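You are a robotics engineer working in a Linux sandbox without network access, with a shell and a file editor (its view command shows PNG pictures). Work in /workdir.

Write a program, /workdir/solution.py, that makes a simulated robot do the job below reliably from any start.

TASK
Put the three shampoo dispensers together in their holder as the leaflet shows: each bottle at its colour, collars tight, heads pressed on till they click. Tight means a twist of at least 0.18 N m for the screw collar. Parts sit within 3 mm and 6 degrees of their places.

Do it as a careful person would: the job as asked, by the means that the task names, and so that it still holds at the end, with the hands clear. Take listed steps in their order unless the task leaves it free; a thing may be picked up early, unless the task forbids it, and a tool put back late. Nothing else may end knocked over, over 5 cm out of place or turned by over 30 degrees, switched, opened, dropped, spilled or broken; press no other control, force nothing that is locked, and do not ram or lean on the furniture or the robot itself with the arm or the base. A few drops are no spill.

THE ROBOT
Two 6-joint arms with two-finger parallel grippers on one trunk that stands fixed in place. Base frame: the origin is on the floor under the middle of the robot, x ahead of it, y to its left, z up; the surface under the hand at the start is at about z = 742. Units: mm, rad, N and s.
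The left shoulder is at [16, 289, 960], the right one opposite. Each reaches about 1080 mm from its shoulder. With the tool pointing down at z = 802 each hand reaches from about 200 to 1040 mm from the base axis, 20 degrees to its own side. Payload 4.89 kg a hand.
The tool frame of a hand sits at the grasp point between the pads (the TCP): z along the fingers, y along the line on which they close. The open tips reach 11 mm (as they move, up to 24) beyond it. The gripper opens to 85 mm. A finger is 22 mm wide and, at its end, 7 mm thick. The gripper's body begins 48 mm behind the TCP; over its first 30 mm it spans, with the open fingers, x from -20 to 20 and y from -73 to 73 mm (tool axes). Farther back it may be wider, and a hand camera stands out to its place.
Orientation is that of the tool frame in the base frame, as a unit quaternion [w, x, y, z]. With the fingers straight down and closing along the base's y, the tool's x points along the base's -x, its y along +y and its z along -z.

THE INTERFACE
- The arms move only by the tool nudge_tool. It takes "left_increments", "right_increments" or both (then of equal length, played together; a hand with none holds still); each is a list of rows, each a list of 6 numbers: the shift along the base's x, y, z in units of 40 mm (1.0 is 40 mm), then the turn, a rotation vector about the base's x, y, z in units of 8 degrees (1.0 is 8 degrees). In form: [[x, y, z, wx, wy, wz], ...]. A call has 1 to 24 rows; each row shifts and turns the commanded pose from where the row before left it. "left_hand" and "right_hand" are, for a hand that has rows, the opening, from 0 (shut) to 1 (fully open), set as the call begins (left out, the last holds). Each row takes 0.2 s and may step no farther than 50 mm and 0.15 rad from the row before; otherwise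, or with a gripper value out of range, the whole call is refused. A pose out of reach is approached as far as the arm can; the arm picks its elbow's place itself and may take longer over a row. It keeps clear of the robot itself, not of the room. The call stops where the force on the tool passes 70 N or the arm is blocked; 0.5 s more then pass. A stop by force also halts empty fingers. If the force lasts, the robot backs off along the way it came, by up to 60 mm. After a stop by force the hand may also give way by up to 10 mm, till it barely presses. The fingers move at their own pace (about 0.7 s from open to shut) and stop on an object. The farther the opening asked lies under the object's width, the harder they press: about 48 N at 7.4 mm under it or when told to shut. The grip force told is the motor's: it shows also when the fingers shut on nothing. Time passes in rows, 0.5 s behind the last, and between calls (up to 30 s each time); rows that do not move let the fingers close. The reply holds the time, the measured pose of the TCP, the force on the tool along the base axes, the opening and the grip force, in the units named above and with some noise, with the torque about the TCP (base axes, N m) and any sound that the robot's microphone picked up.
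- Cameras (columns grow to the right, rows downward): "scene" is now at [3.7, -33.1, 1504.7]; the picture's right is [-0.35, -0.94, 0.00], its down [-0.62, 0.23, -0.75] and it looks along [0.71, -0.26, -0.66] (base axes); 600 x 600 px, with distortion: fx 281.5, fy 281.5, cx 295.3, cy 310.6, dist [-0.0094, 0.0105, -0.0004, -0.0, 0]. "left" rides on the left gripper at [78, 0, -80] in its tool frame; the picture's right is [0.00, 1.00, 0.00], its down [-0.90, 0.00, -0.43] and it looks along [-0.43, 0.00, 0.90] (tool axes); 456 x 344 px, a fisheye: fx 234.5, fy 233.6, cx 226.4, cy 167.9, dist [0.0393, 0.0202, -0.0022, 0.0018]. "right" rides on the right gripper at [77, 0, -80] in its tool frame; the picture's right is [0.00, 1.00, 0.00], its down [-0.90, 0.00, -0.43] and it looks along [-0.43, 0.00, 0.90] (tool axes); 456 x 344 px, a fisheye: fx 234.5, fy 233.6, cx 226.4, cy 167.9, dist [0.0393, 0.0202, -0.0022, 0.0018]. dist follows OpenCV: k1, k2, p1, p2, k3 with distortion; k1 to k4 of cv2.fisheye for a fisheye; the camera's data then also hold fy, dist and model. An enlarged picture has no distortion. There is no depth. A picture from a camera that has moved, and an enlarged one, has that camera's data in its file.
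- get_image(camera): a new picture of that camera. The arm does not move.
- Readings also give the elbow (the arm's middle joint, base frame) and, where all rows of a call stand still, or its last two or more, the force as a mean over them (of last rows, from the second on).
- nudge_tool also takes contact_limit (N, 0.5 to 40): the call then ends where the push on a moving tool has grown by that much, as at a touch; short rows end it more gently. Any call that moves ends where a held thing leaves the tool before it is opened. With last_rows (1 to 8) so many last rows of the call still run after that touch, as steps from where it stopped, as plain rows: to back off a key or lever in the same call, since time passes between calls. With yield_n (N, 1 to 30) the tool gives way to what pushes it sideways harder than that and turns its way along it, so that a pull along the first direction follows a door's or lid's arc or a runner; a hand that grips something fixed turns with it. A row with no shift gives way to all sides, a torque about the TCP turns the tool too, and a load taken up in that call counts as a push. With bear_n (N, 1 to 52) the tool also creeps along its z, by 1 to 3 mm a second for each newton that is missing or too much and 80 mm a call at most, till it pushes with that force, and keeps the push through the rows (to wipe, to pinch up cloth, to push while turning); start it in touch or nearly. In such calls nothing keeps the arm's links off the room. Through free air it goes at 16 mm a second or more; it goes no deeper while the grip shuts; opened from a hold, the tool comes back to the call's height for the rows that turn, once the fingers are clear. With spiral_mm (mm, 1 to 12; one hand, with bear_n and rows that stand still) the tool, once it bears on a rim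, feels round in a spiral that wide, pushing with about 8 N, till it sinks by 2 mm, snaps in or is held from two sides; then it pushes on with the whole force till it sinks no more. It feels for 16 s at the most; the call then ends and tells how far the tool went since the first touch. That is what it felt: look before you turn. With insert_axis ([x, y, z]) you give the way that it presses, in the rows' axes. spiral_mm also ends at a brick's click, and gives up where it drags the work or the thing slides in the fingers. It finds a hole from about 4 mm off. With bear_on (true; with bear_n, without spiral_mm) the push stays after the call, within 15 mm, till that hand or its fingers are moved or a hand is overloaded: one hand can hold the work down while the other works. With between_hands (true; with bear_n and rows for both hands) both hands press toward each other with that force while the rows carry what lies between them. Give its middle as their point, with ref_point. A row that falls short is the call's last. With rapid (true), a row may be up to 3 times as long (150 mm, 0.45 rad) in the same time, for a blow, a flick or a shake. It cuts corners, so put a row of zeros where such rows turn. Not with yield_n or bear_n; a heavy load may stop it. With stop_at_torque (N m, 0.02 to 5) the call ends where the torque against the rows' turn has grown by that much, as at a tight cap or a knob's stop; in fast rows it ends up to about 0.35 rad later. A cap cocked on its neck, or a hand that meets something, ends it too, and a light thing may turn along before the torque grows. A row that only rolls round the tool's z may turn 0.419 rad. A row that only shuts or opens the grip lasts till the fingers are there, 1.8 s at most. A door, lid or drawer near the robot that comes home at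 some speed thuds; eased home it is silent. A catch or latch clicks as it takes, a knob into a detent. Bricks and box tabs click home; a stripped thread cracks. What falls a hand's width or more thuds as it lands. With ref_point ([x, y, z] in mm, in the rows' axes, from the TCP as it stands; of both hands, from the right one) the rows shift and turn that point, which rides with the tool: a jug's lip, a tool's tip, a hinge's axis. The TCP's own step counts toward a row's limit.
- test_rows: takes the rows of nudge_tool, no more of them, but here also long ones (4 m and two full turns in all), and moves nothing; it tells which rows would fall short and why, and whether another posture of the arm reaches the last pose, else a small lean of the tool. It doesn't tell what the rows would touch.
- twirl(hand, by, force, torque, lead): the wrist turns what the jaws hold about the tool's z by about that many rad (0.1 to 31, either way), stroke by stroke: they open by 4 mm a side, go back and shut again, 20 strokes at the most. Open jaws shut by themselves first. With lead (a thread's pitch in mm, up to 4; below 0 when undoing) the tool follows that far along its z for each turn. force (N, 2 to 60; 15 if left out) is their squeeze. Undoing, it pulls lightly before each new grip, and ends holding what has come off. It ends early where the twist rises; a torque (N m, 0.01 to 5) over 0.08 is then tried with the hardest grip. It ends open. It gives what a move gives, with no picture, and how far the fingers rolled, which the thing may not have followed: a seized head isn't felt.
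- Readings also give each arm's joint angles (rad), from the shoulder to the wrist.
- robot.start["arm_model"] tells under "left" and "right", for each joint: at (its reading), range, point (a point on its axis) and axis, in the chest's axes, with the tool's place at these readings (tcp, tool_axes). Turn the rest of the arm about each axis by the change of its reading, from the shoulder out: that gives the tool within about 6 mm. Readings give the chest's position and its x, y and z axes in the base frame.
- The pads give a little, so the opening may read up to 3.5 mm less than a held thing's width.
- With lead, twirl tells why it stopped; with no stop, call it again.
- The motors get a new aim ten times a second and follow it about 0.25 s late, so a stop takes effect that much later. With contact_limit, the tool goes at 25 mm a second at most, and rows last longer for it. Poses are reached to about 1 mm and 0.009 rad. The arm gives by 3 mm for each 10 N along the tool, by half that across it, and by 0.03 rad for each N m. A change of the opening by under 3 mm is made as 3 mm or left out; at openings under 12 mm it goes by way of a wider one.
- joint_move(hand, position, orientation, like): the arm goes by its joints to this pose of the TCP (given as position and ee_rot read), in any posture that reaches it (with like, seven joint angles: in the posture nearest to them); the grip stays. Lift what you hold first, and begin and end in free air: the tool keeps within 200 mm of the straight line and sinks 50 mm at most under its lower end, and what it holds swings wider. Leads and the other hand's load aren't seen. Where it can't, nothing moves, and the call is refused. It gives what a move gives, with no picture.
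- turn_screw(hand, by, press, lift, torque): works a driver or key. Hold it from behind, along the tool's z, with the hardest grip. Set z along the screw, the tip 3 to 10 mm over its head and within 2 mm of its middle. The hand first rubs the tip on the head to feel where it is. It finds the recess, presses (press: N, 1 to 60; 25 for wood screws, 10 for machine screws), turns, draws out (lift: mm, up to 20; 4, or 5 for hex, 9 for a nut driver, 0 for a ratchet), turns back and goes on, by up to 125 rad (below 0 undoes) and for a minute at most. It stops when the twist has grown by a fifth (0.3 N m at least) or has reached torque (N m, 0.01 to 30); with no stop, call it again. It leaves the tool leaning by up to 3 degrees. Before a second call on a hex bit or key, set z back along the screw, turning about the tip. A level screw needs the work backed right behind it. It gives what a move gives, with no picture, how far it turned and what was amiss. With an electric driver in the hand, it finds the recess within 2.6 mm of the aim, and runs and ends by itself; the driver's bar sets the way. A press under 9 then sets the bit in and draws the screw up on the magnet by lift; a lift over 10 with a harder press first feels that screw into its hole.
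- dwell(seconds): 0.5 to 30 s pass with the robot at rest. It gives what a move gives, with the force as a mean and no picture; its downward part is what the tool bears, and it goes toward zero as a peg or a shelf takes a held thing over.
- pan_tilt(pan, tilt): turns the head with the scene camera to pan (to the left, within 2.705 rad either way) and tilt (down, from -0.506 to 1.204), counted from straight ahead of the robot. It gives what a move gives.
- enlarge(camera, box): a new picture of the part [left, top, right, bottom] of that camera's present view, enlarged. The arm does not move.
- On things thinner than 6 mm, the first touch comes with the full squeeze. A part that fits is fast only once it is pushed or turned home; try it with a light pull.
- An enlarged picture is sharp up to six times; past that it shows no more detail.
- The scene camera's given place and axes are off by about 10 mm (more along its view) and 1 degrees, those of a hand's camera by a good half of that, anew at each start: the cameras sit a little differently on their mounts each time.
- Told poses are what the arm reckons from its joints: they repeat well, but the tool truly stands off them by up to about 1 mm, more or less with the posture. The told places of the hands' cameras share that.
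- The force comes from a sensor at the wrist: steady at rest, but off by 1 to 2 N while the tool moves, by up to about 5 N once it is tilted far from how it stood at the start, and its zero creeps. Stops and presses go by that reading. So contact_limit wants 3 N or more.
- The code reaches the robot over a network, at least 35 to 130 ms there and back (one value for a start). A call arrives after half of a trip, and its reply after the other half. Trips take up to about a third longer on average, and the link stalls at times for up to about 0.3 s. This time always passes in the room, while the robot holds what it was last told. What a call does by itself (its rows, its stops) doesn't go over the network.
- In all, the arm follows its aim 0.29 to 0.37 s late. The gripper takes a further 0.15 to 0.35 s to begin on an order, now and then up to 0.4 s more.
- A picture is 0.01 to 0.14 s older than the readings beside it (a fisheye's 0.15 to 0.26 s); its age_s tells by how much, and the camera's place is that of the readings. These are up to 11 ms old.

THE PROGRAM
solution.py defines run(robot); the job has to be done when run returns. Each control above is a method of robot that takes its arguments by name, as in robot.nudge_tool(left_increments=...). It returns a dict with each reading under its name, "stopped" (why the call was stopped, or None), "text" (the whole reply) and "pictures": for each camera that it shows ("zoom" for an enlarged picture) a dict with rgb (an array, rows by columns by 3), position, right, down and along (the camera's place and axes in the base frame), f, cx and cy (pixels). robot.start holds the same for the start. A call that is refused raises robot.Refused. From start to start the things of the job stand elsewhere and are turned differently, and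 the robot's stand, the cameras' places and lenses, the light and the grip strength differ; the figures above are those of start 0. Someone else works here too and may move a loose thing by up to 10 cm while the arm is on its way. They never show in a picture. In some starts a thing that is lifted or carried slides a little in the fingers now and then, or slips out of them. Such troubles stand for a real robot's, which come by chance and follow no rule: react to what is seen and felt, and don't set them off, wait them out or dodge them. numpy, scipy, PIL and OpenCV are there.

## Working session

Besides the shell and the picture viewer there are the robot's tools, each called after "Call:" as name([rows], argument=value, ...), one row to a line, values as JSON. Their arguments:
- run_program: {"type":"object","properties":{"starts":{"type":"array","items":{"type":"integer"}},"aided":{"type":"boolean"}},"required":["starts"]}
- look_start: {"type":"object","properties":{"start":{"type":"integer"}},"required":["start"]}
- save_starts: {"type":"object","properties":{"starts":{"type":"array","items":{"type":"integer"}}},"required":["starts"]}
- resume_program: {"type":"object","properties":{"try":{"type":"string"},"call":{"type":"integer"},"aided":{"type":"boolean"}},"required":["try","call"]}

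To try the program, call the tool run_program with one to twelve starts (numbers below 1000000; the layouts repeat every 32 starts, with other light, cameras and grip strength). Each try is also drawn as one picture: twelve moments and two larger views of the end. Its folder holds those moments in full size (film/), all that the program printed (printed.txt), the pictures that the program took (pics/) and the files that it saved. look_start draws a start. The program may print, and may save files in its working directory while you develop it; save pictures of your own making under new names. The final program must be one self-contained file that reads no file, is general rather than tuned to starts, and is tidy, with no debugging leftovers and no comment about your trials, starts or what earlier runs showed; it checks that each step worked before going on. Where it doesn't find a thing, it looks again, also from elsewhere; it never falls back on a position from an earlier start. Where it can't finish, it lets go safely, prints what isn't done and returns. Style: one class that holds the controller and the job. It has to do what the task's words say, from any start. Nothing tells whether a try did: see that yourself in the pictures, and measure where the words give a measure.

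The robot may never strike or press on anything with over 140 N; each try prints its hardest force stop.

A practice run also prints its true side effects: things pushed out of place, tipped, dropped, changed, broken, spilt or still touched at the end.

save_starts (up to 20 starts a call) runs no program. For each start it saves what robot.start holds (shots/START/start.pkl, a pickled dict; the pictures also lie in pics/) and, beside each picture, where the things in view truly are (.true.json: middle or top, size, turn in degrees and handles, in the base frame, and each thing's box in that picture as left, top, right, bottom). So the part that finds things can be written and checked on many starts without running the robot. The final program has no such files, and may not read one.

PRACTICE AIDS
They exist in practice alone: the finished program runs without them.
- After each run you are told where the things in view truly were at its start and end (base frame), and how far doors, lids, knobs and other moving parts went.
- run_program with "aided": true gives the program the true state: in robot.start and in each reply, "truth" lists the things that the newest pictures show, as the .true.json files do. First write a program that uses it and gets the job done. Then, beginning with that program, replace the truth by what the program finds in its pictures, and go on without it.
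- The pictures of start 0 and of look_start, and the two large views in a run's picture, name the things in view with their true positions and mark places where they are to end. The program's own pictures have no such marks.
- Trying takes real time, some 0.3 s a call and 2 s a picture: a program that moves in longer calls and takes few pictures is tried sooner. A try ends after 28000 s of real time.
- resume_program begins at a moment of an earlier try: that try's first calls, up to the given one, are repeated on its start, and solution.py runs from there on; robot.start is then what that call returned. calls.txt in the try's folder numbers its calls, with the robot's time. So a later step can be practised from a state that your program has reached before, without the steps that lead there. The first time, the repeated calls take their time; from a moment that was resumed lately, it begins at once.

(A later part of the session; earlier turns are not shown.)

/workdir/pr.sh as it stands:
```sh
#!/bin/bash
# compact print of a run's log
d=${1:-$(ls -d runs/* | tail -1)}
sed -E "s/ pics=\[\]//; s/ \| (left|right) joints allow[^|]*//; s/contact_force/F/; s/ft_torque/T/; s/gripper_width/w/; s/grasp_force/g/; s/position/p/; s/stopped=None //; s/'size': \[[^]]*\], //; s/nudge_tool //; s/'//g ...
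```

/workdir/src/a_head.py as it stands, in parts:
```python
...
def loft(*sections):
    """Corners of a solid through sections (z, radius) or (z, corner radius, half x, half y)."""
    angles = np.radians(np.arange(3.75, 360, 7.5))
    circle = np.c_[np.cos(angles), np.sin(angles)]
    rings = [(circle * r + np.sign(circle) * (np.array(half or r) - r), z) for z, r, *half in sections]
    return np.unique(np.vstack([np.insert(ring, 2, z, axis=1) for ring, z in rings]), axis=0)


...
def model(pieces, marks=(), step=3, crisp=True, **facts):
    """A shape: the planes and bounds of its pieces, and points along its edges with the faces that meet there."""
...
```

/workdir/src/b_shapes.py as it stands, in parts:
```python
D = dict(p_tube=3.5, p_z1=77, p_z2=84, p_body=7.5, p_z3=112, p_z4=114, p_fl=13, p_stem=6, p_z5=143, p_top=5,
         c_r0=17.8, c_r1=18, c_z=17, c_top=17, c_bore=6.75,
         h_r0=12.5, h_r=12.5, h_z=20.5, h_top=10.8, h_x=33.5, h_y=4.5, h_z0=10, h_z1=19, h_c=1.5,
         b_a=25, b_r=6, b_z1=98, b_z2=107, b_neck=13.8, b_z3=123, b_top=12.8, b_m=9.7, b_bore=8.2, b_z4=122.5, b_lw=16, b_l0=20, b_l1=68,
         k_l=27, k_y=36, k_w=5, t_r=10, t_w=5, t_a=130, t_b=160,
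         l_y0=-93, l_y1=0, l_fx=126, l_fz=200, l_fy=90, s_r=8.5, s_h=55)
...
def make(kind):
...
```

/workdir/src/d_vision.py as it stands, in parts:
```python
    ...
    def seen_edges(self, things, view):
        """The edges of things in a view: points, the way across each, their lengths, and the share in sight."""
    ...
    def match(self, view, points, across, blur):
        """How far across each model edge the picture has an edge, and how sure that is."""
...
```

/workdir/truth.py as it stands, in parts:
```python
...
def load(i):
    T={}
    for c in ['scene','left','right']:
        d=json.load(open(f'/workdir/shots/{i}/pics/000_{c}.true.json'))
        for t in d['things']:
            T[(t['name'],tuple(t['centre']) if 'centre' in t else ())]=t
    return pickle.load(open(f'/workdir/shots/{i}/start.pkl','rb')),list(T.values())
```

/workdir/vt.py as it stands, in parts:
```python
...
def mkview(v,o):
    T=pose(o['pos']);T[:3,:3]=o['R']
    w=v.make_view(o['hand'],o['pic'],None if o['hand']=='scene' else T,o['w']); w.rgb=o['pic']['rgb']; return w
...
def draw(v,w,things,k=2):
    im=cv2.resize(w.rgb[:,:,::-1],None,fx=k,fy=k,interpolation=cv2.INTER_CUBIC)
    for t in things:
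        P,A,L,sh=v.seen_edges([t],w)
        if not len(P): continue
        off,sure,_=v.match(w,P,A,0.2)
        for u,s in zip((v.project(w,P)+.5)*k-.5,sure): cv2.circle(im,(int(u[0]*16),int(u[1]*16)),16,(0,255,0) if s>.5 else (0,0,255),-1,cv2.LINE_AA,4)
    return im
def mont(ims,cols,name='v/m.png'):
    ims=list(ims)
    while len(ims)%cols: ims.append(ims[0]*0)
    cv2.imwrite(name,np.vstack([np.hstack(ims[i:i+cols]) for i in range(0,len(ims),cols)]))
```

View /workdir/v/m.png

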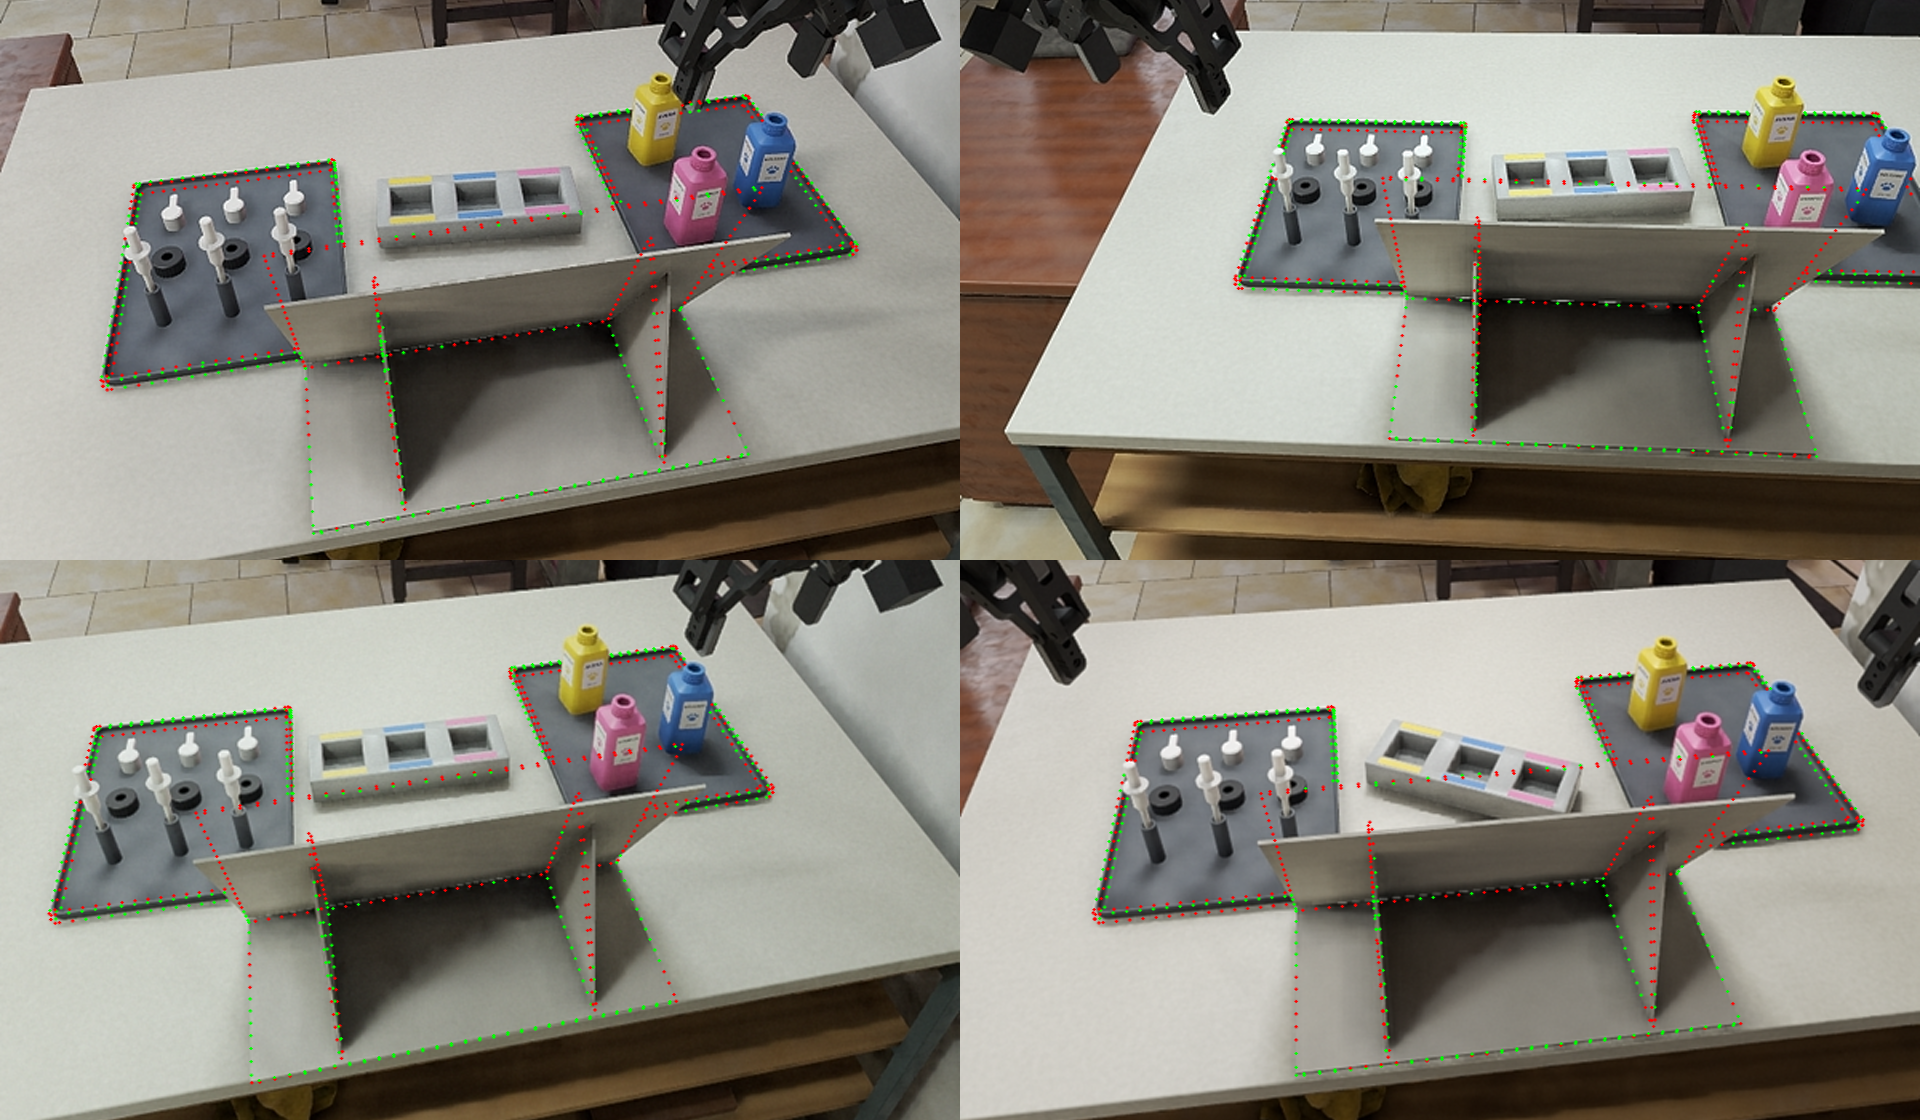

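```bash
cd /workdir && python - <<'E'
import re
p='src/b_shapes.py';s=open(p).read()
s=re.sub(r"return model\(\[block\(\(-d.t_a.*?, step=14","return model([loft((0, d.t_r, d.t_a, d.t_b), (14, d.t_r, d.t_a, d.t_b))], step=14",s);open(p,'w').write(s)
E
cat > t.py <<'E'
from vt import *
np.set_printoptions(precision=2,suppress=True,linewidth=200)
ims=[];S=[]
for s in (0,1,4,13,27):
    out,T=pickle.load(open(f'runs/012_start{s}/data.pkl','rb'))
    v=V(); A=[x for x in map(thing,T) if x]; w=mkview(v,out[0])
    tr=[t for t in A if t.kind=='tray']; P=[t for t in A if t.kind not in('tray','leaflet')]
    v.fit(tr,[w],(0,)*6,15,mount=(10,10,15,1,1,1));v.fit(P,[w],(0,)*6,4,mount=(10,10,15,1,1,1))
    S.append((v,w,[t for t in A if t.kind=='leaflet'][0],tr))
def score(sh):
    tot=0
    for v,w,u,t in S:
        u.shape=sh; P,A,L,_=v.seen_edges([u],w); off,sure,b=v.match(w,P,A,bl); tot+=sure@L/L.sum()
    return tot/len(S)
D['l_y1']=50; D['l_fz']=200
for bl,rng in ((4,45),(2,8),(1,2)):
    for k in 'l_y1 l_fz l_y0 l_fx l_fy'.split()[:2 if rng>10 else 5]:
        xs=D[k]+np.linspace(-1,1,17)*rng; r=[]
        for x in xs: D[k]=x; r.append(score(make('leaflet')))
        D[k]=float(xs[np.argmax(r)])
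    print(score(make('leaflet')),{k:D[k] for k in D if k[0]=='l'})
json.dump(D,open('dims.json','w'))
mont([draw(v,w,[u]+tr,1.3)[250:700] for v,w,u,tr in S[:2]],2)
E
python t.py
```

```text
0.7948128173577598 {'l_y0': -93, 'l_y1': 55.625, 'l_fx': 126, 'l_fz': 200.0, 'l_fy': 90}
0.6643176052610785 {'l_y0': -96.0, 'l_y1': 54.625, 'l_fx': 126.0, 'l_fz': 206.0, 'l_fy': 87.0}
0.5729194314658745 {'l_y0': -96.25, 'l_y1': 54.875, 'l_fx': 126.5, 'l_fz': 204.0, 'l_fy': 85.0}
```

View /workdir/v/m.png

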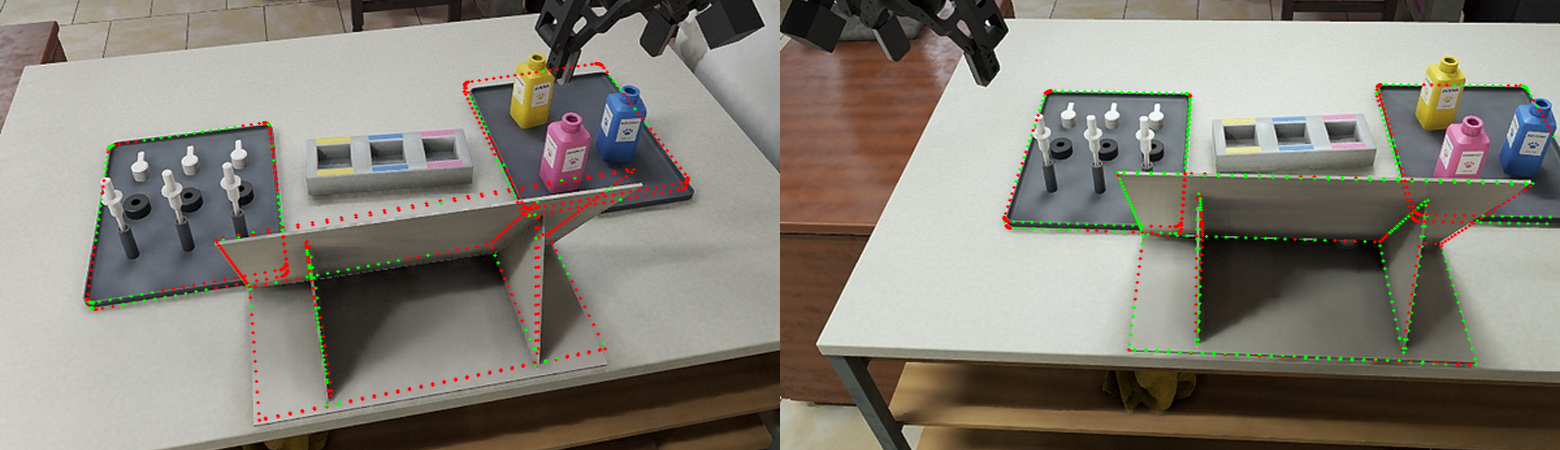

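```bash
cd /workdir && cat dims.json; echo; grep -o "the commanded pose now[^|]*" runs/006_start16/printed.txt | sort | uniq -c; ./pr.sh runs/008_start16 | cut -c1-250 | head -30
```

```text
{"p_tube": 3.57, "p_z1": 78.0, "p_z2": 86, "p_body": 7.5, "p_z3": 112, "p_z4": 114, "p_fl": 13.04, "p_stem": 6.0, "p_z5": 142.8, "p_top": 4.8, "c_r0": 18.17, "c_r1": 18.18, "c_z": 16.98, "c_top": 17.2, "c_bore": 6.86, "h_r0": 12.5, "h_r": 12.57, "h_z": 19.96, "h_top": 10.54, "h_x": 33.93, "h_y": 4.5, "h_z0": 13.6, "h_z1": 20.5, "h_c": 1.57, "b_a": 24.91, "b_r": 8.3, "b_z1": 96.56, "b_z2": 107.12, "b_neck": 13.57, "b_z3": 123.16, "b_top": 12.71, "b_m": 9.61, "b_bore": 8.07, "b_z4": 122.49, "b_lw": 15.09, "b_l0": 45.32, "b_l1": 89.4, "k_l": 27, "k_y": 36, "k_w": 5, "t_r": 10, "t_w": 5, "t_a": 130, "t_b": 160, "l_y0": -96.25, "l_y1": 54.875, "l_fx": 126.5, "l_fz": 204.0, "l_fy": 85.0, "s_r": 8.5, "s_h": 55, "b_a2": 23.8, "b_z5": 100.5, "b_a3": 22.5, "b_z6": 102.5, "b_r3": 8.2, "b_a0": 24.23, "b_z0": 1.5}
      3 the commanded pose now lies on the row's line, as far along as the tool got
      1 the commanded pose now lies on the row's line, as far along as the tool got :: time_s: 15.7 
      1 the commanded pose now lies on the row's line, as far along as the tool got :: time_s: 39.5 
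      1 the commanded pose now lies on the row's line, as far along as the tool got :: time_s: 57.5 
#1 right {} [2.6s] : t 231.3 | p [852.1, 2.6, 920.0] | F [-1.4, -1.2, 29.0] | mean force [-1.5, -0.86, 29.56] | T [0.02, -0.02, 0.0] | w 24.8 | g 37.3
#2 right {} [2.9s] : t 232.6 | p [852.0, 2.8, 918.8] | F [-1.5, -1.1, 29.3] | mean force [-1.69, -1.0, 29.59] | T [-0.04, 0.02, 0.0] | w 24.8 | g 37.6
#3 right {} [2.5s] : t 233.9 | p [852.3, 2.5, 916.6] | F [-1.1, -1.0, 29.9] | mean force [-1.59, -0.83, 29.8] | T [-0.06, 0.06, 0.0] | w 24.8 | g 38.1
#4 right {} [2.7s] : t 235.2 | p [852.3, 2.5, 916.4] | F [-2.4, -1.0, 33.2] | mean force [-1.83, -0.84, 32.71] | T [-0.06, 0.06, 0.02] | w 24.8 | g 37.9
#5 right {} [2.8s] : t 236.6 | p [852.4, 2.6, 912.1] | F [-1.8, -1.7, 29.0] | mean force [-2.02, -1.4, 29.44] | T [0.0, -0.02, 0.0] | w 24.8 | g 38.5| heard snap
#6 right {} [2.7s] : t 237.9 | p [852.5, 2.6, 912.1] | F [-2.7, -1.7, 31.4] | mean force [-2.58, -1.78, 31.6] | T [0.0, 0.01, -0.01] | w 24.8 | g 38.1
#7 right {} [2.7s] : t 239.2 | p [852.6, 2.7, 908.6] | F [-2.0, -1.6, 28.4] | mean force [-2.92, -1.8, 32.87] | T [-0.01, 0.01, 0.0] | w 24.8 | g 37.4
#8 right {} [2.6s] : t 240.6 | p [852.7, 2.6, 906.2] | F [-2.2, -0.6, 27.9] | mean force [-2.45, -0.94, 28.64] | T [-0.1, -0.04, 0.0] | w 24.8 | g 38.4
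#9 right {} [2.5s] : t 241.9 | p [852.6, 2.9, 903.8] | F [0.3, -0.5, 28.8] | mean force [0.2, -0.61, 28.75] | T [-0.1, 0.01, -0.01] | w 24.8 | g 37.6
#10 right {} [2.5s] : t 243.2 | p [852.6, 2.9, 902.5] | F [-2.0, -0.7, 29.3] | mean force [-1.79, -0.96, 29.51] | T [-0.08, 0.01, -0.01] | w 24.8 | g 37.9
#11 right {} [2.7s] : t 244.6 | p [852.5, 2.6, 900.9] | F [-0.3, -0.3, 30.9] | mean force [-0.31, -0.34, 30.24] | T [-0.17, 0.06, -0.01] | w 24.8 | g 37.9
#12 right {} [3.1s] : t 245.9 | p [852.6, 2.7, 900.8] | F [-2.8, -0.7, 33.0] | mean force [-2.72, -0.69, 33.05] | T [-0.21, 0.0, 0.0] | w 24.8 | g 37.4
#13 right {} [2.9s] : t 247.2 | p [852.5, 2.6, 900.8] | F [-0.1, -0.6, 36.3] | mean force [-0.68, -0.49, 36.02] | T [-0.16, -0.04, 0.0] | w 24.8 | g 37.6
#14 right {} [3.3s] : t 248.5 | p [852.6, 2.7, 900.8] | F [-3.7, -0.6, 39.6] | mean force [-3.53, -0.96, 39.47] | T [-0.26, 0.08, -0.02] | w 24.8 | g 38.0
#15 right {} [3.2s] : t 249.9 | p [852.5, 2.6, 900.8] | F [-0.4, -0.6, 42.9] | mean force [-0.85, -0.58, 42.58] | T [-0.17, 0.11, -0.02] | w 24.8 | g 37.8
#16 right {} [3.4s] : t 251.2 | p [852.6, 2.7, 900.7] | F [-4.6, -1.3, 46.4] | mean force [-4.01, -1.28, 45.99] | T [-0.26, 0.1, -0.02] | w 24.8 | g 38.0
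#17 right {} [3.5s] : t 252.5 | p [852.5, 2.6, 900.7] | F [-0.1, 0.2, 48.6] | mean force [-0.84, -0.72, 49.2] | T [-0.3, 0.05, -0.03] | w 24.8 | g 37.8
#18 right {} [3.7s] : t 253.9 | p [852.6, 2.7, 900.7] | F [-4.1, -1.3, 52.4] | mean force [-4.16, -1.44, 52.59] | T [-0.22, 0.15, -0.01] | w 24.8 | g 38.5
#19 right {} [3.6s] : t 255.2 | p [852.4, 2.6, 900.6] | F [-1.4, -1.1, 56.2] | mean force [-1.11, -0.88, 55.77] | T [-0.31, 0.29, -0.01] | w 24.8 | g 37.8
t 255.2
left_p [648.3, 300.0, 1031.6]
left_q [0.001, -0.001, 1.0, 0.002]
left_F [0.1, -0.4, 0.5]
left_mean force [0.19, -0.32, 0.46]
left_T [0.06, 0.02, 0.0]
left_w 62.5
left_g 0.1
left_joint angles [-0.021, 0.257, 0.0, 1.569, 1.826, 1.576, -0.019]
left_elbow [168.0, 415.1, 1371.0]
right_p [852.4, 2.6, 900.6]
```

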